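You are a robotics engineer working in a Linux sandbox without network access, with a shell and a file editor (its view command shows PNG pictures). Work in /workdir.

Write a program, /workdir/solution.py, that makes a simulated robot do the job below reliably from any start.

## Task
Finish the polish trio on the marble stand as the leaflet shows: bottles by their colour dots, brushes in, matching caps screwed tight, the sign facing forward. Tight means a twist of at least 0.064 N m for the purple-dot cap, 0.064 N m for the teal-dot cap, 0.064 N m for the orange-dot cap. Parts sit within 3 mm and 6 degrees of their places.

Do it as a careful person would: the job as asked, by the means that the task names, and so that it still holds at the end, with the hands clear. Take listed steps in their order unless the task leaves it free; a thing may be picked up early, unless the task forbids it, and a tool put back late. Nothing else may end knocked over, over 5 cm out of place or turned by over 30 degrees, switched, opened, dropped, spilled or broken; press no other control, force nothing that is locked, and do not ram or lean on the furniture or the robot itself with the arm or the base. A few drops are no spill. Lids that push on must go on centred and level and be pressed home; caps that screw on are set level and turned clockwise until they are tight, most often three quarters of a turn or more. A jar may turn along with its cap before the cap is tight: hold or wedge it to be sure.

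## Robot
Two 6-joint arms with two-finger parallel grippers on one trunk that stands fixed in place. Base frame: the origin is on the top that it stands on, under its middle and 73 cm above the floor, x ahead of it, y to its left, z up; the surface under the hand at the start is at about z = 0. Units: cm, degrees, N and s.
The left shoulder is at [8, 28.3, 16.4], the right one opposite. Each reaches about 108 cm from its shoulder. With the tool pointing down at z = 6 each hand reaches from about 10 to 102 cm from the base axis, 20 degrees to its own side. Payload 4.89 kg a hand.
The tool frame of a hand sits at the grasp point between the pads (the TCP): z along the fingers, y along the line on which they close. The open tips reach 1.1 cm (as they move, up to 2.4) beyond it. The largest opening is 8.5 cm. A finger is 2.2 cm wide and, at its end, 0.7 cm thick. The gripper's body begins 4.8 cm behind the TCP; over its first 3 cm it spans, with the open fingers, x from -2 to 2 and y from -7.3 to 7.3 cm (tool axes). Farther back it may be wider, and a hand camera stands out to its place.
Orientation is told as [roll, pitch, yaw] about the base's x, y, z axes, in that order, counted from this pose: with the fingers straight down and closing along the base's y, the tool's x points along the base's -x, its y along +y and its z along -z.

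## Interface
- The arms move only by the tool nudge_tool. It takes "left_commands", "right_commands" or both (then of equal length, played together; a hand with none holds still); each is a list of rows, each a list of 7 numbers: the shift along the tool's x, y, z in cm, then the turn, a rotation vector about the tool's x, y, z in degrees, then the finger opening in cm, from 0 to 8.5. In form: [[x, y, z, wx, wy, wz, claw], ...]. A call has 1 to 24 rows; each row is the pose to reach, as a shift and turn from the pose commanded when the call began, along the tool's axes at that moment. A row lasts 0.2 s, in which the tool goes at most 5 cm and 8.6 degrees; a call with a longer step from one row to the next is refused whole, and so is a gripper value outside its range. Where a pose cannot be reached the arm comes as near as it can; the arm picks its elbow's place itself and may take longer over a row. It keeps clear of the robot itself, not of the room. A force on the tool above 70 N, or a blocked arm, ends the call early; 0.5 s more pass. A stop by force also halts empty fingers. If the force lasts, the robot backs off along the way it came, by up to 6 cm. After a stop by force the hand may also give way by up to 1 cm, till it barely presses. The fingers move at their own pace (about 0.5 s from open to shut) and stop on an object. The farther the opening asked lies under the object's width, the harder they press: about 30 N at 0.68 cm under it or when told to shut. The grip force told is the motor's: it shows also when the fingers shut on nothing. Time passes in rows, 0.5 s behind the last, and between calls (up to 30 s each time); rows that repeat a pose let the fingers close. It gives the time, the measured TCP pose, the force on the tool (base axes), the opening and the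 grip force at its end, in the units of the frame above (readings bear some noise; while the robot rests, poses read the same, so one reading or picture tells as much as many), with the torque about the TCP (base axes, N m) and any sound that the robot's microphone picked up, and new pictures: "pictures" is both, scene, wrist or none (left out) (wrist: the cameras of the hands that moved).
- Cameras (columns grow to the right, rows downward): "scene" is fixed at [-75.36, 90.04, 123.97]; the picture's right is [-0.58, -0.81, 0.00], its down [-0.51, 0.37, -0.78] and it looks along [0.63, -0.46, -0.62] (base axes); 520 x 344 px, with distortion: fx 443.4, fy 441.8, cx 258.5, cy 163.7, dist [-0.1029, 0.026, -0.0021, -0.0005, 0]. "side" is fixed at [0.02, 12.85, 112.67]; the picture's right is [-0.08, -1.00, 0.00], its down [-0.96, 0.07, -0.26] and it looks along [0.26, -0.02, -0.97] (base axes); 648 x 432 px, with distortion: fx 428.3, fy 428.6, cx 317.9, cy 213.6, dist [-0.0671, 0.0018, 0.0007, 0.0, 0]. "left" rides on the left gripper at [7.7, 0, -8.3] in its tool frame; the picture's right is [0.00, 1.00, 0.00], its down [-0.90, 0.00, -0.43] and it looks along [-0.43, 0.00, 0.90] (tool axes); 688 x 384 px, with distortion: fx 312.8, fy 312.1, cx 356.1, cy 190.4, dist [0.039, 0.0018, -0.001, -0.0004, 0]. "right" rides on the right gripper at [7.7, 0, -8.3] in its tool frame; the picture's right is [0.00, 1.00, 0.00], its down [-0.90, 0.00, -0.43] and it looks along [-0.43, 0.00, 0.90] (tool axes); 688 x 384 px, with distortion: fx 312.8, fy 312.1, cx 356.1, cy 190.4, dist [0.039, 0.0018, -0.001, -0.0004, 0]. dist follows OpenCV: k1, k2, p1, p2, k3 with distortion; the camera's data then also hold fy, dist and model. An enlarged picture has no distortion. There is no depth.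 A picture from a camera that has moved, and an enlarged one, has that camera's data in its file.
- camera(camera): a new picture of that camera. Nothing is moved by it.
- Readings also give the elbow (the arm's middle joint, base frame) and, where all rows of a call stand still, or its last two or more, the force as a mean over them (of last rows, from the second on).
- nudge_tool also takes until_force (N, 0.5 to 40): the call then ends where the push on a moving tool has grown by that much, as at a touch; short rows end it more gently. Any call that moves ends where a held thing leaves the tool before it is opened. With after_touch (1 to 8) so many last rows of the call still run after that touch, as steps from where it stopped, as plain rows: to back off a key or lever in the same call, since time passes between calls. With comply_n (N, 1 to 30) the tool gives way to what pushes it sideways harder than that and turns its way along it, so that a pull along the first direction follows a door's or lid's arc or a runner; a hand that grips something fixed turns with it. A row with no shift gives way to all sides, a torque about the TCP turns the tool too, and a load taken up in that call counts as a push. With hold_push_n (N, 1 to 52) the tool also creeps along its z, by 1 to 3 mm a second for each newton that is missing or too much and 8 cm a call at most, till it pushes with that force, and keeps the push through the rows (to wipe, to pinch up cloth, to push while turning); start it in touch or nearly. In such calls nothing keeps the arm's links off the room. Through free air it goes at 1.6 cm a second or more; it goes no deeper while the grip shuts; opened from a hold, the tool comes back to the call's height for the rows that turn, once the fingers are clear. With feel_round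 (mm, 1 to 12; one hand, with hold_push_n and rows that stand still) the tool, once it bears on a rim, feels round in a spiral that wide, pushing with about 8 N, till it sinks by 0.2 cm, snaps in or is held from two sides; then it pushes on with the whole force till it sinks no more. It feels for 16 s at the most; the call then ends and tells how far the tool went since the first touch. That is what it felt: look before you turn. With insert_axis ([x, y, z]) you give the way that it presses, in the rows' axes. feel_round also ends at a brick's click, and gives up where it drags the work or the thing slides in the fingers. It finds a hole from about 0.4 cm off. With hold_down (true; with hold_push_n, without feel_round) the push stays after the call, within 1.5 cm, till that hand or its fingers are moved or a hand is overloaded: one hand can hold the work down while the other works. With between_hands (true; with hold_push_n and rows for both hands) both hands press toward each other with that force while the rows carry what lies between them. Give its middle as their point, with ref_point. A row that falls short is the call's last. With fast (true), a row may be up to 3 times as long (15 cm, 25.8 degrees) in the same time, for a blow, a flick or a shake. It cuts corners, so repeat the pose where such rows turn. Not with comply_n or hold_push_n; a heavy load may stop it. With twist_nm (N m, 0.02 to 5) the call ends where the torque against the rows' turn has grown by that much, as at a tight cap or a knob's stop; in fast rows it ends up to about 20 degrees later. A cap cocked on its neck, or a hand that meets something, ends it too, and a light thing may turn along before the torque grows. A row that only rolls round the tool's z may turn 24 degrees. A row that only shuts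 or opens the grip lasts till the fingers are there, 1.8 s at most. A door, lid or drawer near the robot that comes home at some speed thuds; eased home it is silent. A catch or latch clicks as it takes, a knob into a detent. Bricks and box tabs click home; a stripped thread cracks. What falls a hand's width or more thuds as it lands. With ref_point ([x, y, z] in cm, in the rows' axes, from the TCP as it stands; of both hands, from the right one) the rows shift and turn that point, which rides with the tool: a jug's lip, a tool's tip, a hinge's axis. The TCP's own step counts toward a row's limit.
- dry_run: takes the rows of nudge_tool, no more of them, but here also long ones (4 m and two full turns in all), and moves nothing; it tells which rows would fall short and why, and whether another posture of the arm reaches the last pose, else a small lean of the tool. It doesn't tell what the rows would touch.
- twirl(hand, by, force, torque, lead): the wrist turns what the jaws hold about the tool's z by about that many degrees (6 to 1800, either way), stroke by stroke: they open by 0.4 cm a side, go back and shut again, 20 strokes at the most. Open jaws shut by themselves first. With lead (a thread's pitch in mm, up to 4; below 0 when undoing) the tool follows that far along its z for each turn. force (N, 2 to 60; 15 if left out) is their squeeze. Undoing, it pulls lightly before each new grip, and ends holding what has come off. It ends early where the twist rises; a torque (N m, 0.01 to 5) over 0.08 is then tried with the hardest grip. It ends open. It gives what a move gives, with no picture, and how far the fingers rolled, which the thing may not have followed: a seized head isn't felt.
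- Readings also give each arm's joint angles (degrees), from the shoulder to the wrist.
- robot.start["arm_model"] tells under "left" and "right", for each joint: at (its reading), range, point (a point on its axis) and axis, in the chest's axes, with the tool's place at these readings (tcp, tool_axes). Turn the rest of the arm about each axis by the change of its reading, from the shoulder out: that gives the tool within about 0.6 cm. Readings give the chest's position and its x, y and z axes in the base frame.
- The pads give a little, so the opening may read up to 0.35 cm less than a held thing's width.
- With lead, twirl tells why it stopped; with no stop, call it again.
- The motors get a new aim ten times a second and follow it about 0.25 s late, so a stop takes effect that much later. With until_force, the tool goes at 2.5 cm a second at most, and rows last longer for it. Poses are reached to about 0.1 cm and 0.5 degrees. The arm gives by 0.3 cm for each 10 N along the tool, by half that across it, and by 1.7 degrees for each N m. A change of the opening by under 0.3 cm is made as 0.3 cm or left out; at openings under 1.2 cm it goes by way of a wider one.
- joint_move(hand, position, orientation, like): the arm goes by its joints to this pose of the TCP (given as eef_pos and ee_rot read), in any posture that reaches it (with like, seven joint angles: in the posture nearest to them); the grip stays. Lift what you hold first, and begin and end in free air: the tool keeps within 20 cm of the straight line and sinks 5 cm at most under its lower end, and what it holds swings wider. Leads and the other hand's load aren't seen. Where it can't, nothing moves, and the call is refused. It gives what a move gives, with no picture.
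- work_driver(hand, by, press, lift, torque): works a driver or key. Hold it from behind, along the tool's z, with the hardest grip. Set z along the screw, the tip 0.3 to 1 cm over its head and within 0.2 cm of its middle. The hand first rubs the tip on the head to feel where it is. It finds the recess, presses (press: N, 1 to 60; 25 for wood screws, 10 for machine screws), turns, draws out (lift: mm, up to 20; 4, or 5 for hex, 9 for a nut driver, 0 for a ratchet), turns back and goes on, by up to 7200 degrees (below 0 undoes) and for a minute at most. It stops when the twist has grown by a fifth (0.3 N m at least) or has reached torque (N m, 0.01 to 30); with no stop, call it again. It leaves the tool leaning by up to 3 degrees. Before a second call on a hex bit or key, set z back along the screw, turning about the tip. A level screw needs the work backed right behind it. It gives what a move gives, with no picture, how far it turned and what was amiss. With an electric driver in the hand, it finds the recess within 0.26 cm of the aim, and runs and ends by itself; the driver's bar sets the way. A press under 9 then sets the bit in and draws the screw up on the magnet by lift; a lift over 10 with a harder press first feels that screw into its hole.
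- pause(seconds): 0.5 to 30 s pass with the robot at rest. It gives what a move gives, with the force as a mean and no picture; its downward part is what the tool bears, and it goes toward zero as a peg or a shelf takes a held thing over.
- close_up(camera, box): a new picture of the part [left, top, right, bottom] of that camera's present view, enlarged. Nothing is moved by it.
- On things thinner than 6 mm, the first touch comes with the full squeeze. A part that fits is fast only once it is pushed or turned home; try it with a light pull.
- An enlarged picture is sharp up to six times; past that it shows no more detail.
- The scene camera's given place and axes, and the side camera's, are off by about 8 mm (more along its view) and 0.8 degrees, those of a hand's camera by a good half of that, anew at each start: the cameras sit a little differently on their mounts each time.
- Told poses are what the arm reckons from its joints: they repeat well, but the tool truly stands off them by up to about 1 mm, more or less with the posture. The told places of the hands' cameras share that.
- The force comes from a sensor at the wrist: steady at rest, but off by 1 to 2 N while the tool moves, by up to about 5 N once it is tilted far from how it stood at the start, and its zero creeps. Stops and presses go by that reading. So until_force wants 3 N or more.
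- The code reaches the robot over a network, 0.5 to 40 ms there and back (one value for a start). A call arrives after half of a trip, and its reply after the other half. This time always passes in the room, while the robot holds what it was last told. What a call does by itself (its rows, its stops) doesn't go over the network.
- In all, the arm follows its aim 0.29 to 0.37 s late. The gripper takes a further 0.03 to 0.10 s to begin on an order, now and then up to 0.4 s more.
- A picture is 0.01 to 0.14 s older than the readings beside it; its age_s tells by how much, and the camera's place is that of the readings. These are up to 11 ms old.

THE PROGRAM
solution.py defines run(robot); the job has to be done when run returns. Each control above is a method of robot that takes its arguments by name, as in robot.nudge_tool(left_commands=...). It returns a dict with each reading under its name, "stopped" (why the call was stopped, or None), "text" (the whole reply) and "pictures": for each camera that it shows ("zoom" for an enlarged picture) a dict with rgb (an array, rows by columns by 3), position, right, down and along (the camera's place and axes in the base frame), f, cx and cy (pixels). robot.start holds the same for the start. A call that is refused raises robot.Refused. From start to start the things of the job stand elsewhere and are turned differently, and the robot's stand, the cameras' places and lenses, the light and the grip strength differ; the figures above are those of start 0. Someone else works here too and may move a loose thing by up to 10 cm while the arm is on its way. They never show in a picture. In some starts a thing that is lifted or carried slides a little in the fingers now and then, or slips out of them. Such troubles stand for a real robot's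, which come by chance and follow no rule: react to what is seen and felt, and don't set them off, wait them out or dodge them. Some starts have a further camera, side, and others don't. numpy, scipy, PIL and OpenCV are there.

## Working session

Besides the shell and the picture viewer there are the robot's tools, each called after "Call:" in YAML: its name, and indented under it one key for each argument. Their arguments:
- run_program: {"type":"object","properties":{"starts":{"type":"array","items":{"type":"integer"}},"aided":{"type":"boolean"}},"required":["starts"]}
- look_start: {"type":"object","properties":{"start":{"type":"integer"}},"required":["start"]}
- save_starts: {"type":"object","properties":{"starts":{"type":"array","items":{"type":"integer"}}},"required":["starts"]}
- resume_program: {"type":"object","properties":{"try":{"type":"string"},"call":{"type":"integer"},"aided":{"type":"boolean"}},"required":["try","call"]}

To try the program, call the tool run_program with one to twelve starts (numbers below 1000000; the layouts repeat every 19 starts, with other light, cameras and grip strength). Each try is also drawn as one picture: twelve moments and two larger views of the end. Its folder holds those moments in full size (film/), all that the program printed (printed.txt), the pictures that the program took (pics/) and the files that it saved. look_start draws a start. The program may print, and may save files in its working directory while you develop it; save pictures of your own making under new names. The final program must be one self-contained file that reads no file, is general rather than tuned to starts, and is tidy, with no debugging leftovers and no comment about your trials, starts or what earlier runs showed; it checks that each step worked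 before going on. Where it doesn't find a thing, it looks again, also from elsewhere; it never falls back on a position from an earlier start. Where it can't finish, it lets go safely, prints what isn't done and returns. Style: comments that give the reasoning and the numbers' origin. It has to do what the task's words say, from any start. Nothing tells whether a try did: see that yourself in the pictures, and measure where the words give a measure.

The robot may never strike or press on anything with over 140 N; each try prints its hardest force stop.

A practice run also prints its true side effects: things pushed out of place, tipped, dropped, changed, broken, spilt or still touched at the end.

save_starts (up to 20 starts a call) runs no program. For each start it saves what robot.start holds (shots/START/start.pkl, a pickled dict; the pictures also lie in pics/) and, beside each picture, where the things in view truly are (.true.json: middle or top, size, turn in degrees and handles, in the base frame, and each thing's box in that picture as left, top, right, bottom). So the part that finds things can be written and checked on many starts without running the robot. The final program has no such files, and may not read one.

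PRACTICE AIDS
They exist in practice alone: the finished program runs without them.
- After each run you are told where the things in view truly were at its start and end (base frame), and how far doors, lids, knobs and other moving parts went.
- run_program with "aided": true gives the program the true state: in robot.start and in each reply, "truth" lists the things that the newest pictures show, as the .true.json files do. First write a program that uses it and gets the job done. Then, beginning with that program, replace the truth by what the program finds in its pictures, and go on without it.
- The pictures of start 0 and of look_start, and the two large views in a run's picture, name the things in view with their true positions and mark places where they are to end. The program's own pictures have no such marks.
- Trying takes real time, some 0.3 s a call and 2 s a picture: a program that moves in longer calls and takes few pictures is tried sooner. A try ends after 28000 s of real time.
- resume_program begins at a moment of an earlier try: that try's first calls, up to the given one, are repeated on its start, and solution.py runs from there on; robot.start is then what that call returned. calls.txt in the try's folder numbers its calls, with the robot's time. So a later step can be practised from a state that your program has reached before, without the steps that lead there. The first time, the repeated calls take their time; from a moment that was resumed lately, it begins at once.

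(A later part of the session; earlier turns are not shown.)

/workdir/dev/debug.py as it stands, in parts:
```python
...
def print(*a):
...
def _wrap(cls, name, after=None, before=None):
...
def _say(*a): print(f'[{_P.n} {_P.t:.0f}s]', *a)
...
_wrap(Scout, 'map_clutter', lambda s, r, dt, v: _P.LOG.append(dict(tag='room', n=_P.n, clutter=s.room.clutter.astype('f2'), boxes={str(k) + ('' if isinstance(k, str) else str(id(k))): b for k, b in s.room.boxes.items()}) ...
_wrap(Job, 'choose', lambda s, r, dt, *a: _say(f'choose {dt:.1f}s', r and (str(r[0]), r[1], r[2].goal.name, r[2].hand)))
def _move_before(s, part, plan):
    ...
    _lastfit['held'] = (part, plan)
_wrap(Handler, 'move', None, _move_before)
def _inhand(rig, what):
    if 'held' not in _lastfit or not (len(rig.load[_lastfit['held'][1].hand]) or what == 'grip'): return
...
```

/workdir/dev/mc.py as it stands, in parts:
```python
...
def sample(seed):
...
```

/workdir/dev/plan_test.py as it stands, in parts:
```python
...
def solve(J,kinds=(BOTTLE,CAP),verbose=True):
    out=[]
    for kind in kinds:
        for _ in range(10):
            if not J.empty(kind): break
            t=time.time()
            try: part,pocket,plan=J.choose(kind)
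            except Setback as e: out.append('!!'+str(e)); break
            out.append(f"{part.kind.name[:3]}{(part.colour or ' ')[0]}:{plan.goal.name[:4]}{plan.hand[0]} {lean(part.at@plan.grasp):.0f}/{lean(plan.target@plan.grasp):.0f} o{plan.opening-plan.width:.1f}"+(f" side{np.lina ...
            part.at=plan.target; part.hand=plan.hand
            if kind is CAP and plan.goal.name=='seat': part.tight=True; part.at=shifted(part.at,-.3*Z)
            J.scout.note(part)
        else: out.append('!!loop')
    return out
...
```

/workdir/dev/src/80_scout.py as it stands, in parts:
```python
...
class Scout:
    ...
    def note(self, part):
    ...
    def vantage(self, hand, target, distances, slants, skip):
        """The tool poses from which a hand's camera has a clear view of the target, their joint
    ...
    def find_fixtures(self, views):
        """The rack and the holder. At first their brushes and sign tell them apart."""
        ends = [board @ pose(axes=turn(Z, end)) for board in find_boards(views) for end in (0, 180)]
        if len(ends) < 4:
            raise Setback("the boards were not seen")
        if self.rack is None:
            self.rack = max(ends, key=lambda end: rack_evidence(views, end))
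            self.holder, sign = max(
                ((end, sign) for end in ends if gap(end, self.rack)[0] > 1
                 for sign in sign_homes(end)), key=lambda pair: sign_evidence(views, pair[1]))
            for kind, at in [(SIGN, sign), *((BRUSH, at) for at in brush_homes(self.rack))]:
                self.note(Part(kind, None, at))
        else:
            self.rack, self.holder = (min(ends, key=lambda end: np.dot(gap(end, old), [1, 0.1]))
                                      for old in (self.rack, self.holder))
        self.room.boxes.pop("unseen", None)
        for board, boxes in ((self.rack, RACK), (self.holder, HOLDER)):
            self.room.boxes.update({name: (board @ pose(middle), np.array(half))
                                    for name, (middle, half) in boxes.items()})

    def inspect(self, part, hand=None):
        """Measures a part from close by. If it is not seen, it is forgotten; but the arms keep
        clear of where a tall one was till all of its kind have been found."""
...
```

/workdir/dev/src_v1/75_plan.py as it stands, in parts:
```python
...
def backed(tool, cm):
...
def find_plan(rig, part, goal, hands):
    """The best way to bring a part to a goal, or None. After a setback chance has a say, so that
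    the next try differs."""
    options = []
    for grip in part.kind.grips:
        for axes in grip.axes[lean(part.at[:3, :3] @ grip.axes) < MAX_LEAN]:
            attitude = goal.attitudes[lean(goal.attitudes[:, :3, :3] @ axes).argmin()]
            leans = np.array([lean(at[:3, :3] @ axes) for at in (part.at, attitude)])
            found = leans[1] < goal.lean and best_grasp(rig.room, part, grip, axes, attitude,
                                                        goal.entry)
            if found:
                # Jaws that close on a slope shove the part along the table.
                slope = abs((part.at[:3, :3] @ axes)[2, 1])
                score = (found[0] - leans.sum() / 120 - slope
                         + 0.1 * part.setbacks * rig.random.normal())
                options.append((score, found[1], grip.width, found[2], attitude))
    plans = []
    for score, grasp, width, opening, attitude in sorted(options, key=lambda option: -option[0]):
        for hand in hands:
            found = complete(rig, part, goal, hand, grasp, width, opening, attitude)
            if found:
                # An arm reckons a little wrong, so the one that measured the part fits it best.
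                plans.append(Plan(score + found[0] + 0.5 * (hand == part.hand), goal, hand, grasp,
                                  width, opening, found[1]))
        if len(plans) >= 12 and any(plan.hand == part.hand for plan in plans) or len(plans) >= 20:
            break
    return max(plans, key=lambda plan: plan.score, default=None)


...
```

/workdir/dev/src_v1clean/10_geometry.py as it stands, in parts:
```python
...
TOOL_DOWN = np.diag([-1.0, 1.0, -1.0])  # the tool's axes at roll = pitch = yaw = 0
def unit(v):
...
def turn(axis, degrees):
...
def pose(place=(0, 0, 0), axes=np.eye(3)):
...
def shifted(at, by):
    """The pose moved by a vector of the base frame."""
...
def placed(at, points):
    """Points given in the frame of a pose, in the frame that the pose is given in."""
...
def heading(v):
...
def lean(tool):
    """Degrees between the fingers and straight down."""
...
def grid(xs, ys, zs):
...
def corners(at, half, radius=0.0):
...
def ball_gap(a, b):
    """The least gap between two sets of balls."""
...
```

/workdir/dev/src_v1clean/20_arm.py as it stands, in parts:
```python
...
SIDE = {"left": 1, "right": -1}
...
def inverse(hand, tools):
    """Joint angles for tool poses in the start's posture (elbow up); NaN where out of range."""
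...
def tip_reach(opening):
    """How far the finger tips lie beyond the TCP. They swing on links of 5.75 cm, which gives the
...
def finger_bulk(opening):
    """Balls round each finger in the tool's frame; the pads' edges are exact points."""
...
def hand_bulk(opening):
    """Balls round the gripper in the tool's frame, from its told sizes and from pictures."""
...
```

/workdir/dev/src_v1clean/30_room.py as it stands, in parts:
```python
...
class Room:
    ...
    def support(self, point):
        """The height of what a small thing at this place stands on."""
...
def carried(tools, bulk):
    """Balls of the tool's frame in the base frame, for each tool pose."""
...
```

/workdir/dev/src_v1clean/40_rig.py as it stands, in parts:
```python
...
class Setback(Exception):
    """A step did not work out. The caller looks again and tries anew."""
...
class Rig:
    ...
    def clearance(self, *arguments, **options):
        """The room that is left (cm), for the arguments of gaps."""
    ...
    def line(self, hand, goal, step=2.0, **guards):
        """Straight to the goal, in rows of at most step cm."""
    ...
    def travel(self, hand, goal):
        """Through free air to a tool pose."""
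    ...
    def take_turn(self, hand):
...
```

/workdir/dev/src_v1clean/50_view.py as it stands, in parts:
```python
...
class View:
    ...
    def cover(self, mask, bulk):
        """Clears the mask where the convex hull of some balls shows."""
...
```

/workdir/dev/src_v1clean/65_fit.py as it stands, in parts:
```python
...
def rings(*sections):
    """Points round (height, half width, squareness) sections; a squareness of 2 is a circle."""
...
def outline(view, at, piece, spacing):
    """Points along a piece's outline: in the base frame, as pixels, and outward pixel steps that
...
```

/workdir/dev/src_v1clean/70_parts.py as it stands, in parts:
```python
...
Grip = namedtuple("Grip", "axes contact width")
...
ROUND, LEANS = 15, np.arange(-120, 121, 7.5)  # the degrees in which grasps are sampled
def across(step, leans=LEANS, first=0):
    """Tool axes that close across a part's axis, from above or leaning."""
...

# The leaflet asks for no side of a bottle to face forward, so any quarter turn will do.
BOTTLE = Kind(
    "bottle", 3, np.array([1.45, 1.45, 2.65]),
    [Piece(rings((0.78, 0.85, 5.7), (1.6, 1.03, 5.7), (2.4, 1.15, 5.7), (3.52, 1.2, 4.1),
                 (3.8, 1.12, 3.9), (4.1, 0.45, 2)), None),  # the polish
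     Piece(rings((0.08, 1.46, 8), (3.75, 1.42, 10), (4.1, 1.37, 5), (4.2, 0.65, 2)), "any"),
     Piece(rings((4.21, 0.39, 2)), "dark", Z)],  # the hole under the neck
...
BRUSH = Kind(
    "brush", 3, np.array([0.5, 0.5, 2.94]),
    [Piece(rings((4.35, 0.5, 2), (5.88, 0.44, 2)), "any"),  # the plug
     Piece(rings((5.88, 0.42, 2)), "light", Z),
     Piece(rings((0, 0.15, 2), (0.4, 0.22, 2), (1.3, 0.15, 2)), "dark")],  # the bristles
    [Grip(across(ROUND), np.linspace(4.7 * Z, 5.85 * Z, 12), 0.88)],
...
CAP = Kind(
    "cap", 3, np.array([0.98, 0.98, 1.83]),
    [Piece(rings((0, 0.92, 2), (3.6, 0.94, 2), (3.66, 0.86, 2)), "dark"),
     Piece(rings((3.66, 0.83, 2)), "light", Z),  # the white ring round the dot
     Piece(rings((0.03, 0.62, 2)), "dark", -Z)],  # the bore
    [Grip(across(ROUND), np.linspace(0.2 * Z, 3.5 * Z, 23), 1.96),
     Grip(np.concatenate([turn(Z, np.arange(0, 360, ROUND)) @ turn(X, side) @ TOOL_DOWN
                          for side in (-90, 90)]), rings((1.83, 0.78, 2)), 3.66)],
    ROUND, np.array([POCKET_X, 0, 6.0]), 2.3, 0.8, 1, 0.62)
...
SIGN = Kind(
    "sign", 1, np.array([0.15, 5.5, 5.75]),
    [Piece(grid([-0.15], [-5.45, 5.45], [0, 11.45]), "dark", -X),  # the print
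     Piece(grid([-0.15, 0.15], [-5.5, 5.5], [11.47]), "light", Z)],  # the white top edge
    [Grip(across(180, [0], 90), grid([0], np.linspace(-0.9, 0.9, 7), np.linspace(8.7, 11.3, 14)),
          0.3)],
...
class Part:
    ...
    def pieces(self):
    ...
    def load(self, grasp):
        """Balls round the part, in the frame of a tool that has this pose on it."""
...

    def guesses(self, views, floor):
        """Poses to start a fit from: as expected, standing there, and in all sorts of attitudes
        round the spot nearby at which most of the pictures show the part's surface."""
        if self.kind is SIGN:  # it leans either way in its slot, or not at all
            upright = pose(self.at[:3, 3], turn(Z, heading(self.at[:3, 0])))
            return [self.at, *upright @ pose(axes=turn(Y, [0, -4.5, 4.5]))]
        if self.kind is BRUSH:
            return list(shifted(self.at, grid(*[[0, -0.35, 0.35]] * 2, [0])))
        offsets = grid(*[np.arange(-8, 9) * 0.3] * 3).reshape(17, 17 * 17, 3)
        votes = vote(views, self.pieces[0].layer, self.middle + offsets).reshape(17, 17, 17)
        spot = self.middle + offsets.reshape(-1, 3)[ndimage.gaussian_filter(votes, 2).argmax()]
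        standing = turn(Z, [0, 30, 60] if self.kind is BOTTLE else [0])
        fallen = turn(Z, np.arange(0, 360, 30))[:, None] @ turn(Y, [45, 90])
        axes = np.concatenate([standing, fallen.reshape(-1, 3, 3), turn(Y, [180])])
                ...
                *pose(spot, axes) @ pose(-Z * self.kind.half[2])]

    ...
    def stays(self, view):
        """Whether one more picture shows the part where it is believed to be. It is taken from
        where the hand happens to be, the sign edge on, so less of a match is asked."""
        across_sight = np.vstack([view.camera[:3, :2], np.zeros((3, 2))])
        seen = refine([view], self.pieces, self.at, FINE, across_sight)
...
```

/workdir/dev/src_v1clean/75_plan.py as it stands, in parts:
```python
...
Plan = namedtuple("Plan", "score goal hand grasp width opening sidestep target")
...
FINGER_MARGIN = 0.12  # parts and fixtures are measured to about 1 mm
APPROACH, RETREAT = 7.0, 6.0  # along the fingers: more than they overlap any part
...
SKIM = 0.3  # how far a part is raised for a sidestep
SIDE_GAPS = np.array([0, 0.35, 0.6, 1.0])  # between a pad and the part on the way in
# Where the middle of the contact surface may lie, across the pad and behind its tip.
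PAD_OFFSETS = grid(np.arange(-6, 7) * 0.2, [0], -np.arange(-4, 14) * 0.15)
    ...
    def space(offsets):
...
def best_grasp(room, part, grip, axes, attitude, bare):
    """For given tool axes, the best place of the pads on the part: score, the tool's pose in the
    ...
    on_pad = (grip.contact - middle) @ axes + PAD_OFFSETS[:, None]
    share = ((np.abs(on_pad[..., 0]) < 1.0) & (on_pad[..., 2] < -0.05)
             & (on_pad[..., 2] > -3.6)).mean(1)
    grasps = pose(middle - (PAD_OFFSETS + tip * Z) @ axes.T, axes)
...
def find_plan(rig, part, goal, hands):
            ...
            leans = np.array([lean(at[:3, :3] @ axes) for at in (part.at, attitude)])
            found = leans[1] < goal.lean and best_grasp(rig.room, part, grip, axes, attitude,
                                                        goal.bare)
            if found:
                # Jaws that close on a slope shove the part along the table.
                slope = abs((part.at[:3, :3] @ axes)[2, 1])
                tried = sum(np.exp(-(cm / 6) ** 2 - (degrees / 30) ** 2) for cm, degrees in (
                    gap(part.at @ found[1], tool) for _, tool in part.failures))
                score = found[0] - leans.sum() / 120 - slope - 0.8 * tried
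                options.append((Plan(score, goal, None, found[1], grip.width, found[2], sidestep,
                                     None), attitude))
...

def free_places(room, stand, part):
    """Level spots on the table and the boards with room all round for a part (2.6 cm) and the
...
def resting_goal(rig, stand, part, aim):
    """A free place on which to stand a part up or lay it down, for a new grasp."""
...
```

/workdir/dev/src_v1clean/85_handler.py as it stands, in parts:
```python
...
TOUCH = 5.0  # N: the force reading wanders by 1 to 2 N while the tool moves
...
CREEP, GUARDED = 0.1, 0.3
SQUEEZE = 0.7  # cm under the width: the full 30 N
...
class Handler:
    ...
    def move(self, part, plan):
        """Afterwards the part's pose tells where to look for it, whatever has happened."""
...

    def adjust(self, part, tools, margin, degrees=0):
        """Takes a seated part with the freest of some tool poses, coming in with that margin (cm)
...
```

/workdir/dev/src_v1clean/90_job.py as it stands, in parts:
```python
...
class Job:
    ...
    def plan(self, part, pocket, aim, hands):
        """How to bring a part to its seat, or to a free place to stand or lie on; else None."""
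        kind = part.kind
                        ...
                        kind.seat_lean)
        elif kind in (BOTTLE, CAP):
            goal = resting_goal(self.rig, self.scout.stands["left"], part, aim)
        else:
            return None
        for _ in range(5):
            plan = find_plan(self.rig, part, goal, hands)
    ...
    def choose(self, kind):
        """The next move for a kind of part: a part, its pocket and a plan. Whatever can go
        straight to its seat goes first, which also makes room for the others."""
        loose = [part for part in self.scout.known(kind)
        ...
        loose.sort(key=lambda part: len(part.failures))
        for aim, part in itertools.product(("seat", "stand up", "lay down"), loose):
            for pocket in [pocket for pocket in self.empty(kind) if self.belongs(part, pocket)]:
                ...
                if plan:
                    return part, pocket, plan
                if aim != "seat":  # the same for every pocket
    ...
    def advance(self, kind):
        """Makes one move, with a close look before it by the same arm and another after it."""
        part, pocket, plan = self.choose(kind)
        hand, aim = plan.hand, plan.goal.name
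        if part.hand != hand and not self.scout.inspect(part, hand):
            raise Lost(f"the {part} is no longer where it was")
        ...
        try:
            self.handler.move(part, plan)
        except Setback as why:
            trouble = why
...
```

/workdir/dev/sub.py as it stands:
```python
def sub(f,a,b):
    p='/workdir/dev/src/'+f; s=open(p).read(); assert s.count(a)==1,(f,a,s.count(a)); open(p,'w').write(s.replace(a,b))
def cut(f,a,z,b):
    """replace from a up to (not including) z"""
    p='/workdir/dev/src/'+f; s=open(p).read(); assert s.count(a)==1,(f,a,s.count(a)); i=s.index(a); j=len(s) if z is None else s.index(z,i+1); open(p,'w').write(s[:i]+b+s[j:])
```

```bash
cd /workdir; python3 - <<'E'
exec(open('/workdir/dev/sub.py').read())
sub('70_parts.py','''# The leaflet asks for no side''','''def skewed(degrees):
    """A grip on a cap that lies, with level jaws at an angle to its axis: by its rims or ends."""
    rolls = turn(Y, np.arange(0, 360, ROUND)) @ TOOL_DOWN
    sides = sorted({degrees, 180 - degrees, -degrees, degrees - 180})
    width = np.array([1.96, 3.66]) @ [np.cos(np.radians(degrees)), np.sin(np.radians(degrees))]
    around = grid(*[np.linspace(-0.5, 0.5, 5)] * 3) + 1.83 * Z
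    return Grip(np.concatenate([turn(X, side) @ rolls for side in sides]), around, width)


# The leaflet asks for no side''')
sub('70_parts.py','''     Grip(np.concatenate([turn(Z, np.arange(0, 360, ROUND)) @ turn(X, side) @ TOOL_DOWN
                          for side in (-90, 90)]), rings((1.83, 0.78, 2)), 3.66)],''','''     skewed(90), skewed(60), skewed(35)],''')
sub('75_plan.py','''            found = leans[1] < goal.lean and best_grasp(rig.room, part, grip, axes, attitude,
                                                        goal.bare)
            if found:
                # Jaws that close on a slope shove the part along the table.
                slope = abs((part.at[:3, :3] @ axes)[2, 1])
''','''            # Jaws that close on a slope shove a part along the table, and topple it as they open.
            slope, end_slope = (abs((at[:3, :3] @ axes)[2, 1]) for at in (part.at, attitude))
            found = (leans[1] < goal.lean and end_slope < 0.3
                     and best_grasp(rig.room, part, grip, axes, attitude, goal.bare))
            if found:
''')
E
export OMP_NUM_THREADS=1 OPENBLAS_NUM_THREADS=1; python3 dev/mc.py 8 29 33 52 109 175 250 337 69 105 > /tmp/o1 & python3 dev/t.py 8 29 33 52 109 175 250 337 69 105 208; wait; cat /tmp/o1
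```

```text
8 purple cap [4.06 2.63] axis -87 side [-1.97 -0.36] [([182, 0, 0, 0], {}), ([18, 0, 0, 0], {}), ([36, 0, 0, 0], {}), ([36, 0, 0, 0], {})]
29 purple cap [7.36 3.86] axis -123 side [1.4  0.54] [([182, 0, 0, 0], {}), ([18, 0, 0, 0], {}), ([36, 6, 2, 0], {'leaflets': 9, 'reach': 1}), ([36, 0, 0, 0], {})]
33 orange cap [ 6.87 -2.56] axis -65 side [0. 0.] [([182, 0, 0, 0], {}), ([18, 0, 0, 0], {}), ([36, 0, 0, 0], {}), ([36, 0, 0, 0], {})]
52 purple cap [7.15 3.3 ] axis -153 side [0. 0.] [([178, 0, 0, 0], {}), ([18, 0, 0, 0], {}), ([36, 0, 0, 0], {}), ([36, 2, 0, 0], {'leaflets': 4})]
109 purple cap [7.33 3.01] axis -132 side [0. 0.] [([178, 0, 0, 0], {}), ([18, 0, 0, 0], {}), ([36, 0, 0, 0], {}), ([36, 0, 0, 0], {})]
175 purple cap [3.65 0.33] axis 140 side [-2.88  0.85] [([178, 2, 0, 0], {'reach': 1, 'purple bottle': 1, 'stand': 2}), ([18, 0, 0, 0], {}), ([36, 4, 2, 2], {'reach': 4, 'self': 1, 'rack board': 1}), ([36, 6, 6, 6], {'reach': 4, 'purple bottle': 2})]
250 orange cap [ 2.01 -3.77] axis -53 side [-0.95  0.31] [([182, 4, 0, 0], {'rack bar': 2, 'reach': 6}), ([18, 0, 0, 0], {}), ([36, 10, 9, 9], {'table': 1, 'reach': 9, 'self': 1}), ([36, 8, 8, 8], {'purple bottle': 2, 'reach': 6})]
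337 purple cap [ 6.13 -2.14] axis -137 side [0. 0.] [([178, 0, 0, 0], {}), ([18, 0, 0, 0], {}), ([36, 2, 0, 0], {'orange cap': 2, 'table': 1, 'rack bar': 1}), ([36, 2, 0, 0], {'leaflets': 3, 'reach': 1})]
69 orange cap [-27.43  -8.53] axis 23 side [0. 0.] [([182, 0, 0, 0], {}), ([18, 10, 2, 0], {'self': 7, 'reach': 3, 'bracket': 5, 'wall': 2, 'table': 1}), ([36, 12, 4, 3], {'self': 7, 'reach': 6, 'wall': 2, 'bracket': 4, 'table': 1}), ([36, 6, 0, 0], {'self': 7, 'reach': 3, 'brush': 2})]
105 orange cap [-19.57 -10.76] axis 175 side [0. 0.] [([178, 0, 0, 0], {}), ([18, 0, 0, 0], {}), ([36, 10, 7, 1], {'teal cap': 2, 'table': 1, 'self': 6, 'reach': 4}), ([36, 10, 7, 3], {'rack board': 1, 'reach': 5, 'self': 7})]
208 orange bottle [-25.61  24.  ] axis 0 side [ 2.   -0.05] [([68, 34, 0, 0], {'bracket': 36, 'self': 24, 'reach': 4, 'table': 4})]
8 L8 purple cap [ 34.22 -22.16   1.6 ] tilt91 rack [4.06 2.63] views [16, 14] !!no cap is in reach
29 L10 purple cap [ 40.01 -19.95   1.59] tilt90 rack [7.36 3.86] views [19, 22] !!no cap is in reach
33 L14 orange cap [ 41.55 -23.49   1.6 ] tilt91 rack [ 6.87 -2.56] views [14, 17] !!no cap is in reach
52 L14 purple cap [ 41.98 -17.64   1.59] tilt90 rack [7.15 3.3 ] views [10, 11] !!no cap is in reach
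109 L14 purple cap [ 42.15 -17.93   1.59] tilt90 rack [7.33 3.01] views [16, 17] !!no cap is in reach
175 L4 purple cap [ 38.91 -24.56   1.58] tilt90 rack [3.65 0.33] views [30, 30] !!no cap is in reach
250 L3 orange cap [ 35.96 -30.42   1.6 ] tilt91 rack [ 2.01 -3.77] views [38, 36] capo:lay l 15/8 o2.0 side1.0 15s | capo:stanl 60/30 o2.0 6s | capo:seatl 0/0 o2.0 2s
337 L14 purple cap [ 40.82 -23.05   1.59] tilt90 rack [ 6.13 -2.14] views [7, 9] !!no cap is in reach
69 L12 orange cap [  6.16 -31.59   1.  ] tilt91 rack [-27.43  -8.53] views [3, 0] !!no cap is in reach
105 L10 orange cap [ 13.47 -35.27   0.99] tilt90 rack [-19.57 -10.76] views [6, 0] capo:lay l 30/15 o2.0 9s | capo:stanl 37/52 o2.0 5s | capo:seatl 0/0 o2.0 2s
```

```bash
cd /workdir; python3 - <<'E'
exec(open('/workdir/dev/sub.py').read())
sub('75_plan.py','''def free_places(room, stand, part):''','''def find_shove(rig, part):
    """Where no grasp is free, as under the rack's bar, the shut fingers can push a part along
    toward more room. Returns the hand, the tool's first pose and the push, or None."""
    room, points, middle = rig.room, placed(part.at, part.points), part.middle
    tools = pose(axes=across(30, [0, 30, -30, 45, -45, 60, -60]))
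    tools = backed(tools, tip_reach(0))  # the finger tips lie at the origin
    fingers = carried(tools, np.concatenate(finger_bulk(0)))
    height = room.support(middle) + SKIM - (fingers @ [0, 0, 1, -1]).min(1)
    options = []
    for way in turn(Z, np.arange(0, 360, 30))[:, :, 0]:
        pushes = np.outer(np.arange(0, 6.1, 0.5), way)
        slides = room.space(points + pushes[:, None] + SKIM * Z, [part]).min(1)
        above = room.space(middle + pushes[:, None] + np.outer(np.arange(1, 9), Z), [part]).min(1)
        gains = np.minimum(above, 6) - above[0] - 0.1 * pushes @ way
        # The pads' edges stand 1.8 cm off their middle at the most.
        behind = middle * [1, 1, 0] + (((points - middle) @ way).min() - 2) * way
        ahead = tools[:, :3, 2] @ way > -0.01  # then the tips touch first, and nothing topples
        for first in shifted(tools, behind + np.outer(height, Z))[ahead]:
            free = room.ball_gap(carried(shifted(first, pushes + 2 * way), hand_bulk(0)), [part])
            good = np.logical_and.accumulate((free > FINGER_MARGIN) & (slides >= min(slides[0], 0)))
            best = np.argmax(gains * good)
            options.append((gains[best] * good[best] - lean(first) / 300, first, pushes[best] + 2 * way))
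    for gain, first, push in sorted(options, key=lambda option: -option[0]):
        for hand in SIDE if gain > 0 else ():
            coming, pushing = backed(first, np.linspace(0, APPROACH, 6)), shifted(first, np.linspace(0 * push, push, 6))
            if min(rig.clearance(hand, inverse(hand, coming), 0).min(),
                   rig.clearance(hand, inverse(hand, pushing), 0, skip=[part]).min()) > FINGER_MARGIN:
                return hand, first, push
    return None


def free_places(room, stand, part):''')
E
cat > dev/t2.py <<'E'
import sys; args=sys.argv[1:]; sys.argv=['t']
exec(open('/workdir/dev/mc.py').read())
for seed in map(int,args):
    J,part=sample(seed); rb=J.room.boxes['rack board'][0]
    rk=lambda: (np.linalg.inv(rb)@np.r_[part.middle,1])[:2]
    for k in range(3):
        t=time.time(); s=find_shove(J.rig,part)
        if not s: print(seed,part,rk(),'no shove',flush=True); break
        hand,first,push=s; a=rk(); way=unit(push)
        part.at=shifted(part.at,push-1.2*way); pts=placed(part.at,part.points); part.at=shifted(part.at,Z*(J.room.support(part.middle)-pts[:,2].min())); J.scout.note(part)
        print(seed,part,a,'->',rk(),hand,'lean %.0f az %.0f'%(lean(first),heading(rb[:3,:3].T@first[:3,2])),'%.1fs'%(time.time()-t),end=' ')
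        out=solve(J,(part.kind,)); print(out,flush=True)
        if '!!' not in out[-1]: break
E
export OMP_NUM_THREADS=1 OPENBLAS_NUM_THREADS=1; python3 dev/t2.py 8 29 33 52 109 175 > /tmp/o1 & python3 dev/t2.py 250 337 69 105 208 360; wait; cat /tmp/o1
```

```text
250 orange cap [ 2.01 -3.77] no shove
337 purple cap [ 6.13 -2.14] -> [ 7.43 -2.1 ] left lean 45 az 2 1.7s ['!!no cap is in reach']
337 purple cap [ 7.43 -2.1 ] no shove
69 orange cap [-27.43  -8.53] -> [-20.64  -8.18] right lean 45 az -87 3.7s ['capo:stanl 61/30 o2.0 4s', 'capo:seatl 0/0 o2.0 2s']
105 orange cap [-19.57 -10.76] -> [-13.77 -14.32] left lean 45 az -122 3.1s ['capo:lay l 15/8 o2.0 11s', 'capo:stanl 38/52 o2.0 5s', 'capo:seatl 0/0 o2.0 2s']
208 orange bottle [-25.61  24.  ] -> [-22.37  18.03] left lean 45 az -152 1.4s ['boto:seatl 0/0 o2.0 1s']
360 orange bottle [-27.79  18.56] -> [-31.34  12.76] left lean 30 az 148 1.2s ['boto:seatl 15/15 o2.0 1s']
8 purple cap [4.06 2.63] no shove
29 purple cap [7.36 3.86] no shove
33 orange cap [ 6.87 -2.56] no shove
52 purple cap [7.15 3.3 ] no shove
109 purple cap [7.33 3.01] no shove
175 purple cap [3.65 0.33] no shove
```

```bash
cd /workdir
cat > dev/t2.py <<'E'
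import sys; args=sys.argv[1:]; sys.argv=['t']
exec(open('/workdir/dev/mc.py').read())
CAP.grips[2:]=[]
def find_drag(rig, part):
    room, points, middle = rig.room, placed(part.at, part.points), part.middle
    shifts = turn(Z, np.arange(0, 360, 22.5))[:, None, :, 0] * np.arange(0, 6.1, 0.5)[:, None]
    slides = room.space(points + shifts[:, :, None] + SKIM * Z, [part]).min(2)
    above = room.space(middle + shifts[:, :, None] + np.outer(np.arange(1, 9), Z), [part]).min(2)
    gains = np.minimum(above, 6) - above[0, 0] - 0.1 * np.linalg.norm(shifts, axis=2)
    gains *= np.logical_and.accumulate(slides >= min(slides[0, 0], 0), 1)
    body = placed(part.at, rings(*[(z, part.kind.half[0], 2 if part.kind is CAP else 8) for z in np.linspace(0, 2 * part.kind.half[2], 12)]))
    options = []
    for axes in across(ROUND, np.arange(-60, 61, 15)):
        level = np.cross(axes[:, 1], Z)
        for off in np.arange(-2.4, 2.5, 0.4):
            tip = np.r_[middle[:2], room.support(middle) + SKIM + 1.1 * abs(axes[2, 0])] + off * level
            local = (body - tip) @ axes
            inside = (np.abs(local[:, 0]) < 1.1) & (local[:, 2] < 0) & (local[:, 2] > -3.6)
            if inside.mean() < 0.15: continue
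            swept = local[(np.abs(local[:, 0]) < 1.3) & (local[:, 2] < 0.2), 1]
            opening = np.ptp(swept) + 0.6
            tool = pose(tip + axes @ [0, (swept.min() + swept.max()) / 2, -tip_reach(opening)], axes)
            if room.ball_gap(carried(tool, hand_bulk(opening)), [part]) > FINGER_MARGIN:
                options.append((min(inside.mean(), 0.5) - lean(tool) / 300, tool, opening))
    print('opts',len(options),end=' ')
    found=[]
    for score, tool, opening in sorted(options, key=lambda option: -option[0]):
        for hand in SIDE:
            if rig.clearance(hand, inverse(hand, backed(tool, np.linspace(0, APPROACH, 4))), opening, skip=[part]).min() > FINGER_MARGIN:
                free = rig.clearance(hand, inverse(hand, shifted(tool, shifts)), opening, skip=[part]).reshape(gains.shape)
                end = rig.clearance(hand, inverse(hand, backed(shifted(tool, shifts), RETREAT)), opening, skip=[part]).reshape(gains.shape)
                g = gains * np.logical_and.accumulate(free > FINGER_MARGIN, 1) * (end > FINGER_MARGIN)
                if g.max() > 0.3: found.append((g.max()+score, hand, tool, shifts.reshape(-1,3)[g.argmax()]))
        if len(found)>4: break
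    return max(found,key=lambda f:f[0])[1:] if found else None
for seed in map(int,args):
    J,part=sample(seed); rb=J.room.boxes['rack board'][0]
    rk=lambda: (np.linalg.inv(rb)@np.r_[part.middle,1])[:2]
    for k in range(3):
        t=time.time(); s=find_drag(J.rig,part)
        if not s: print(seed,part,rk(),'no drag',flush=True); break
        hand,first,push=s; a=rk(); way=unit(push)
        part.at=shifted(part.at,push); pts=placed(part.at,part.points); part.at=shifted(part.at,Z*(J.room.support(part.middle)-pts[:,2].min())); J.scout.note(part)
        print(seed,part,a,'->',rk(),hand,'lean %.0f az %.0f'%(lean(first),heading(rb[:3,:3].T@first[:3,2])),'%.1fs'%(time.time()-t),end=' ')
        out=solve(J,(part.kind,)); print(out,flush=True)
        if '!!' not in out[-1]: break
E
export OMP_NUM_THREADS=1 OPENBLAS_NUM_THREADS=1; python3 dev/t2.py 8 29 33 52 109 175 > /tmp/o1 & python3 dev/t2.py 250 337 69 105 208 360; wait; cat /tmp/o1
```

```text
opts 135 250 orange cap [ 2.01 -3.77] -> [ 1.25 -3.12] left lean 15 az 4 3.3s ['capo:lay l 15/0 o2.0 15s', 'capo:stanl 45/45 o2.0 6s', 'capo:seatl 0/0 o2.0 2s']
opts 1 337 purple cap [ 6.13 -2.14] no drag
opts 1851 69 orange cap [-27.43  -8.53] -> [-27.59  -5.54] left lean 30 az -102 5.0s ['capo:stanl 61/30 o2.0 3s', 'capo:seatl 0/0 o2.0 2s']
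opts 1851 105 orange cap [-19.57 -10.76] -> [-16.3   -9.51] left lean 30 az -136 5.8s ['capo:lay l 7/8 o2.0 10s', 'capo:stanl 38/53 o2.0 5s', 'capo:seatl 0/0 o2.0 2s']
opts 520 208 orange bottle [-25.61  24.  ] -> [-20.11  23.86] left lean 15 az 178 2.5s ['boto:seatl 0/0 o2.0 1s']
opts 559 360 orange bottle [-27.79  18.56] -> [-27.89  14.56] left lean 15 az 118 2.3s ['boto:seatl 23/23 o2.0 1s']
opts 5 8 purple cap [4.06 2.63] -> [1.12 3.25] left lean 30 az 10 2.7s ['capp:lay l 15/0 o2.0 15s', 'capp:stanl 45/45 o2.0 5s', 'capp:seatl 0/0 o2.0 2s']
opts 2 29 purple cap [7.36 3.86] -> [8.76 4.39] left lean 0 az 0 2.8s ['!!no cap is in reach']
opts 23 29 purple cap [8.76 4.39] -> [ 8.92 10.39] left lean 0 az 0 3.4s ['capp:lay l 0/0 o2.0 18s', 'capp:stanl 38/53 o2.0 5s', 'capp:seatl 0/0 o2.0 2s']
opts 0 33 orange cap [ 6.87 -2.56] no drag
opts 0 52 purple cap [7.15 3.3 ] no drag
opts 0 109 purple cap [7.33 3.01] no drag
opts 70 175 purple cap [3.65 0.33] -> [1.25 1.04] left lean 45 az 6 2.7s ['capp:stanr 45/45 o2.0 side0.5 5s', 'capp:seatr 0/0 o2.0 2s']
```

```bash
cd /workdir; cp dev/src_v1clean/70_parts.py dev/src_v1clean/75_plan.py dev/src/; python3 - <<'E'
exec(open('/workdir/dev/sub.py').read())
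sub('70_parts.py','''    def guesses(self, views, floor):''','''    def stigma(self, hand, tool):
        """How much a tool pose is like those that have failed on this part, for a score."""
        return sum(0.3 * (hand == used) + 0.8 * np.exp(-np.sum((gap(tool, old) / np.r_[6, 30]) ** 2))
                   for used, old in self.failures)

    def guesses(self, views, floor):''') if 0 else None
sub('70_parts.py','''    def guesses(self, views, floor):''','''    def failed_like(self, tool):
        """How many of the failed grasps lay within about 6 cm and 30 degrees of a tool pose."""
        return sum(np.exp(-(cm / 6) ** 2 - (degrees / 30) ** 2)
                   for cm, degrees in (gap(tool, failed) for _, failed in self.failures))

    def guesses(self, views, floor):''')
sub('75_plan.py','''                tried = sum(np.exp(-(cm / 6) ** 2 - (degrees / 30) ** 2) for cm, degrees in (
                    gap(part.at @ found[1], tool) for _, tool in part.failures))
                score = found[0] - leans.sum() / 120 - slope - 0.8 * tried
''','''                score = (found[0] - leans.sum() / 120 - slope
                         - 0.8 * part.failed_like(part.at @ found[1]))
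''')
sub('75_plan.py','''def free_places(room, stand, part):''','''def pinches(room, part):
    """Yields all the ways in which level jaws get a tenth of a part or more between them, at any
    angle to it: score, the tool's pose, and the opening to come in with."""
    radius, _, half_height = part.kind.half
    body = placed(part.at, rings(*[(z, radius, 2 if part.kind.step == ROUND else 8)
                                   for z in np.linspace(0, 2 * half_height, 12)]))
    foot = np.r_[part.middle[:2], room.support(part.middle) + SKIM]
    for axes, aside in itertools.product(across(ROUND, np.arange(-60, 61, 15)),
                                         np.arange(-2.4, 2.5, 0.4)):
        tips = foot + aside * np.cross(axes[:, 1], Z) + PAD_HALF * abs(axes[2, 0]) * Z
        x, y, z = ((body - tips) @ axes).T
        share = np.mean((np.abs(x) < PAD_HALF) & (z < 0) & (z > -PAD_LENGTH))
        if share > 0.1:
            y = y[(np.abs(x) < PAD_HALF + 0.2) & (z < 0.2)]
            opening = np.ptp(y) + 2 * SIDE_GAPS[1]
            tool = pose(tips + axes @ [0, (y.min() + y.max()) / 2, -tip_reach(0)], axes)
            if room.ball_gap(carried(tool, hand_bulk(opening)), [part]) > FINGER_MARGIN:
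                yield min(share, 0.5) - lean(tool) / 300 - part.failed_like(tool), tool, opening


def find_drag(rig, part, hands):
    """Where no proper grasp is free, as under the rack's bar or at the robot's feet, a pinch still
    drags a part along the table to more room. The best such plan, or None."""
    shifts = turn(Z, np.arange(0, 360, 22.5))[:, None, :, 0] * np.arange(0, 6.1, 0.5)[:, None]

    def space(points):
        return rig.room.space(points + shifts[:, :, None], [part]).min(2)

    def unbroken(good):
        return np.logical_and.accumulate(good.reshape(shifts.shape[:2]), 1)

    def free(hand, tools, opening):
        return rig.clearance(hand, inverse(hand, tools), opening, skip=[part]) > FINGER_MARGIN

    sliding = space(placed(part.at, part.points) + SKIM * Z)
    above = np.minimum(space(part.middle + np.outer(np.arange(1, 9), Z)), 6)
    gains = ((above - above[0, 0] - 0.1 * np.linalg.norm(shifts, axis=2))
             * unbroken(sliding >= min(sliding[0, 0], 0)))
    plans = []
    for (score, tool, opening), hand in itertools.product(
            sorted(pinches(rig.room, part), key=lambda pinch: -pinch[0]), hands):
        if len(plans) < 5 and free(hand, backed(tool, np.linspace(0, APPROACH, 4)), opening).all():
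            tools = shifted(tool, shifts)
            gain = gains * unbroken(free(hand, tools, opening)
                                    & free(hand, backed(tools, RETREAT), opening))
            shift = shifts.reshape(-1, 3)[gain.argmax()]
            if gain.max() > 0.3:
                plans.append(Plan(score + gain.max(), None, hand, np.linalg.inv(part.at) @ tool,
                                  None, opening, shift, shifted(part.at, shift)))
    return max(plans, key=lambda plan: plan.score, default=None)


def free_places(room, stand, part):''')
sub('75_plan.py','''# Where the middle of the contact surface may lie''','''PAD_HALF, PAD_LENGTH = 1.1, 3.6  # half of the told width, and the length as pictures show it
# Where the middle of the contact surface may lie''')
sub('75_plan.py','''    share = ((np.abs(on_pad[..., 0]) < 1.0) & (on_pad[..., 2] < -0.05)
             & (on_pad[..., 2] > -3.6)).mean(1)''','''    share = ((np.abs(on_pad[..., 0]) < PAD_HALF - 0.1) & (on_pad[..., 2] < -0.05)
             & (on_pad[..., 2] > -PAD_LENGTH)).mean(1)''')
sub('85_handler.py','''    def adjust(self, part, tools, margin, degrees=0):''','''    def drag(self, part, plan):
        """The part may turn in such a pinch, so its width tells nothing; a look will."""
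        rig, hand, tool = self.rig, plan.hand, part.at @ plan.grasp
        rig.take_turn(hand)
        rig.fingers(hand, plan.opening)
        rig.travel(hand, backed(tool, APPROACH))
        stopped = rig.line(hand, tool, GUARDED, until_force=TOUCH)
        if not stopped:
            rig.fingers(hand, part.kind.grips[0].width - SQUEEZE)
            stopped = rig.line(hand, shifted(tool, plan.sidestep), GUARDED, until_force=2 * TOUCH)
            part.at = shifted(part.at, (rig.tool(hand) - tool)[:3, 3])
            self.scout.note(part)
            rig.fingers(hand, plan.opening)
        rig.line(hand, backed(rig.tool(hand), RETREAT), 1.0)
        if stopped:
            raise Setback(f"dragging ended early: {stopped}")

    def adjust(self, part, tools, margin, degrees=0):''')
sub('90_job.py','''        """How to bring a part to its seat, or to a free place to stand or lie on; else None."""''','''        """How to bring a part to its seat, to a free place to stand or lie on, or just out of a
        tight spot; else None."""''')
sub('90_job.py','''        elif kind in (BOTTLE, CAP):
            goal = resting_goal(self.rig, self.scout.stands["left"], part, aim)
        else:
            return None
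''','''        elif kind in (BRUSH, SIGN):
            return None
        elif aim == "drag":
            return None if part.slotted else find_drag(self.rig, part, hands)
        else:
            goal = resting_goal(self.rig, self.scout.stands["left"], part, aim)
''')
sub('90_job.py','''a part, its pocket and a plan. Whatever can go
        straight to its seat''','''a part, its pocket, an aim and a plan. Whatever can
        go straight to its seat''')
sub('90_job.py','''("seat", "stand up", "lay down"), loose)''','''("seat", "stand up", "lay down", "drag"), loose)''')
sub('90_job.py','''                    return part, pocket, plan''','''                    return part, pocket, aim, plan''')
sub('90_job.py','''        part, pocket, plan = self.choose(kind)
        hand, aim = plan.hand, plan.goal.name
''','''        part, pocket, aim, plan = self.choose(kind)
        hand = plan.hand
''')
sub('90_job.py','''            self.handler.move(part, plan)
''','''            (self.handler.drag if aim == "drag" else self.handler.move)(part, plan)
''')
sub('70_parts.py','''        where the hand happens to be, the sign edge on, so less of a match is asked."""
''','''        where the hand happens to be, the sign edge on, so less of a match is asked. If under 3 cm
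        of the outline are in sight, only the grip can tell."""
        in_sight = outline(view, self.at, self.pieces[0], 0.15)
        if in_sight is None or len(in_sight[0]) < 20:
            return True
''')
sub('80_scout.py','''                                    for name, (middle, half) in boxes.items()})
''','''                                    for name, (middle, half) in boxes.items()})
        for view in views:  # a view has no say about what the bar hides from it
            view.cover(view.open, corners(*self.room.boxes["rack bar"]))
''')
E
sed -i 's/try: part,pocket,plan=J.choose(kind)/try: part,pocket,aim,plan=J.choose(kind)/; s/{plan.goal.name\[:4\]}/{aim[:4]}/; s/ o{plan.opening-plan.width:.1f}/ o{plan.opening-(plan.width or 0):.1f}/; s/plan.goal.name==.seat.:/aim=="seat":/' dev/plan_test.py
sed -i "s/r and (str(r\[0\]), r\[1\], r\[2\].goal.name, r\[2\].hand)/r and (str(r[0]), r[1], r[2], r[3].hand)/" dev/debug.py
python3 - <<'E'
s=open('/workdir/dev/debug.py').read()
s=s.replace("_wrap(Handler, 'move', None, _move_before)","_wrap(Handler, 'move', None, _move_before)\n_wrap(Handler, 'drag', None, lambda s, part, plan: _say(f'DRAG {part} {plan.hand} lean {lean(part.at @ plan.grasp):.0f} open {plan.opening:.1f} by {plan.sidestep}'))")
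open('/workdir/dev/debug.py','w').write(s)
E
export OMP_NUM_THREADS=1 OPENBLAS_NUM_THREADS=1; python3 dev/mc.py 8 29 33 52 109 175 110 > /tmp/o1 & python3 dev/mc.py 250 337 69 105 208 360 370; wait; cat /tmp/o1
```

```text
250 L3 orange cap [ 35.96 -30.42   1.6 ] tilt91 rack [ 2.01 -3.77] views [38, 36] capo:dragl 15/15 o4.8 side1.0 10s | capo:lay l 15/0 o2.0 14s | capo:stanl 45/45 o2.0 6s | capo:seatl 0/0 o2.0 2s
337 L14 purple cap [ 40.82 -23.05   1.59] tilt90 rack [ 6.13 -2.14] views [7, 9] !!no cap is in reach
69 L12 orange cap [  6.16 -31.59   1.  ] tilt91 rack [-27.43  -8.53] views [3, 0] capo:dragr 45/45 o4.8 side3.0 8s | capo:stanl 61/30 o2.0 3s | capo:seatl 0/0 o2.0 2s
105 L10 orange cap [ 13.47 -35.27   0.99] tilt90 rack [-19.57 -10.76] views [6, 0] capo:dragl 30/30 o4.7 side3.5 8s | capo:lay l 7/8 o2.0 10s | capo:stanl 38/53 o2.0 5s | capo:seatl 0/0 o2.0 2s
208 L18 orange bottle [8.02 0.57 2.65] tilt0 rack [-25.61  24.  ] views [17, 15] boto:dragl 15/15 o4.5 side5.5 8s | boto:seatl 0/0 o2.0 1s
360 L18 orange bottle [ 5.99 -4.92  2.65] tilt0 rack [-27.79  18.56] views [15, 5] boto:dragl 15/15 o3.8 side4.0 8s | boto:seatl 23/23 o2.0 1s
370 L9 teal bottle [33.9  35.14  1.54] tilt91 rack [ 5.4  60.64] views [57, 53] bott:dragl 0/0 o6.1 side1.5 4s | !!no bottle is in reach
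8 L8 purple cap [ 34.22 -22.16   1.6 ] tilt91 rack [4.06 2.63] views [16, 14] capp:dragl 45/45 o4.7 side3.0 11s | capp:lay l 15/0 o2.0 13s | capp:stanl 45/45 o2.0 5s | capp:seatl 0/0 o2.0 2s
29 L10 purple cap [ 40.01 -19.95   1.59] tilt90 rack [7.36 3.86] views [19, 22] capp:dragl 0/0 o3.8 side1.5 13s | capp:lay l 15/0 o2.0 15s | capp:stanl 38/53 o2.0 5s | capp:seatl 0/0 o2.0 2s
33 L14 orange cap [ 41.55 -23.49   1.6 ] tilt91 rack [ 6.87 -2.56] views [14, 17] !!no cap is in reach
52 L14 purple cap [ 41.98 -17.64   1.59] tilt90 rack [7.15 3.3 ] views [10, 11] !!no cap is in reach
109 L14 purple cap [ 42.15 -17.93   1.59] tilt90 rack [7.33 3.01] views [16, 17] !!no cap is in reach
175 L4 purple cap [ 38.91 -24.56   1.58] tilt90 rack [3.65 0.33] views [30, 30] capp:dragl 45/45 o4.7 side2.5 12s | capp:stanr 45/45 o2.0 side0.5 5s | capp:seatr 0/0 o2.0 2s
110 L15 teal bottle [42.9  35.17  2.65] tilt0 rack [ 8.46 49.96] views [37, 25] bott:dragl 0/0 o3.3 side1.0 8s | bott:seatl 15/15 o0.7 2s
```

```bash
cd /workdir; cat > dev/t2.py <<'E'
import sys; args=sys.argv[1:]; sys.argv=['t']
exec(open('/workdir/dev/mc.py').read())
for seed in (69,105,111,173,332,345,337,360):
    J,part=sample(seed); tg=placed(part.at,part.kind.pieces[0].points).mean(0)
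    print(seed,[[len(J.scout.vantage(h,tg,d,s,[part])[0]) for h in SIDE] for d,s in (([21],[19,32,45]),([21,27,33],[19,32,45]),([21,27,33],[6,19,32,45,58]))])
for seed in (33,52,109,337):
    J,part=sample(seed); b=J.room.boxes['leaflets']; J.room.boxes['leaflets']=(shifted(b[0],3.5*X),b[1])
    print(seed,solve(J,(CAP,)),flush=True)
import json
for l in range(19):
    T={}
    for f in glob.glob(f'shots/{l}/pics/*.true.json'):
        for t in json.load(open(f))['things']:
            if t['name']=='leaflet' and t['centre'][1]<40 or 'rack' in t['name'] or 'marble' in t['name']: T[t['name']]=t
    lf=T.get('leaflet')
    if lf: print(l,lf['centre'],lf['yaw'],'nearest foot %.1f'%(lf['centre'][0]-9.65-21*abs(np.sin(np.radians(lf['yaw']+90)))),T.get('brush rack',{}).get('centre'),T.get('marble bottle stand',{}).get('centre'))
E
python3 dev/t2.py
```

```text
69 [[3, 0], [28, 5], [47, 20]]
105 [[6, 0], [45, 18], [78, 40]]
111 [[4, 0], [26, 24], [49, 50]]
173 [[9, 0], [45, 6], [64, 17]]
332 [[5, 0], [38, 15], [62, 35]]
345 [[3, 3], [9, 7], [26, 17]]
337 [[7, 9], [22, 22], [39, 28]]
360 [[15, 5], [67, 20], [118, 44]]
33 ['capo:dragl 15/15 o4.8 side2.0 8s', 'capo:lay l 15/0 o2.0 12s', 'capo:stanl 45/45 o2.0 5s', 'capo:seatl 0/0 o2.0 2s']
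52 ['capp:dragl 0/0 o3.2 side1.5 11s', 'capp:lay l 15/15 o2.0 side0.5 14s', 'capp:stanr 52/38 o2.0 5s', 'capp:seatr 0/0 o2.0 2s']
109 ['capp:dragl 0/0 o3.7 side1.5 10s', 'capp:lay l 17/8 o1.2 side0.5 15s', 'capp:stanr 52/38 o2.0 6s', 'capp:seatr 0/0 o2.0 2s']
337 ['capp:dragl 15/15 o3.5 side2.5 8s', 'capp:dragl 0/0 o4.4 side3.5 8s', 'capp:stanr 33/60 o0.7 side0.5 2s', 'capp:seatr 0/0 o2.0 2s']
0 [58.6, -7.1, 13.3] -88.0 nearest foot 48.2 [32.9, -25.9, 2.9] [31.0, -5.0, 1.4]
1 [56.6, -0.8, 13.3] -86.0 nearest foot 45.5 [33.5, -25.5, 2.9] [31.0, -5.0, 1.4]
2 [59.3, -3.0, 13.3] -88.0 nearest foot 48.9 [35.0, -26.7, 2.9] [31.0, -5.0, 1.4]
3 [58.9, -1.5, 13.3] -91.0 nearest foot 48.9 [34.3, -26.5, 2.9] [31.0, -5.0, 1.4]
4 [60.2, -15.7, 13.3] -84.0 nearest foot 48.4 [35.6, -24.5, 2.9] None
5 [56.9, -10.5, 13.3] -92.0 nearest foot 46.5 None None
6 [55.1, 4.9, 13.3] -89.0 nearest foot 45.1 [27.9, -18.2, 2.9] [26.0, 5.0, 1.4]
7 [62.5, -5.5, 13.3] -89.0 nearest foot 52.5 [33.5, -25.5, 2.9] [31.0, -5.0, 1.4]
8 [55.4, -10.0, 13.3] -93.0 nearest foot 44.7 None [26.0, 0.0, 1.4]
9 [54.9, -6.2, 13.3] -91.0 nearest foot 44.9 [28.5, -25.5, 2.9] [26.0, -5.0, 1.4]
10 [59.7, -1.4, 13.3] -82.0 nearest foot 47.1 None None
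11 [55.4, 10.8, 13.3] -91.0 nearest foot 45.4 None None
12 [59.3, 4.3, 13.3] -93.0 nearest foot 48.6 None None
13 [56.4, -16.3, 13.3] -86.0 nearest foot 45.3 [32.5, -24.5, 2.9] [31.0, -5.0, 1.4]
14 [58.3, -9.3, 13.3] -93.0 nearest foot 47.6 None None
16 [59.5, -6.5, 13.3] -93.0 nearest foot 48.8 [29.8, -30.4, 2.9] None
17 [55.0, -10.9, 13.3] -87.0 nearest foot 44.3 [24.5, -33.3, 2.9] [26.0, -10.0, 1.4]
18 [60.3, -5.9, 13.3] -82.0 nearest foot 47.7 None None
```

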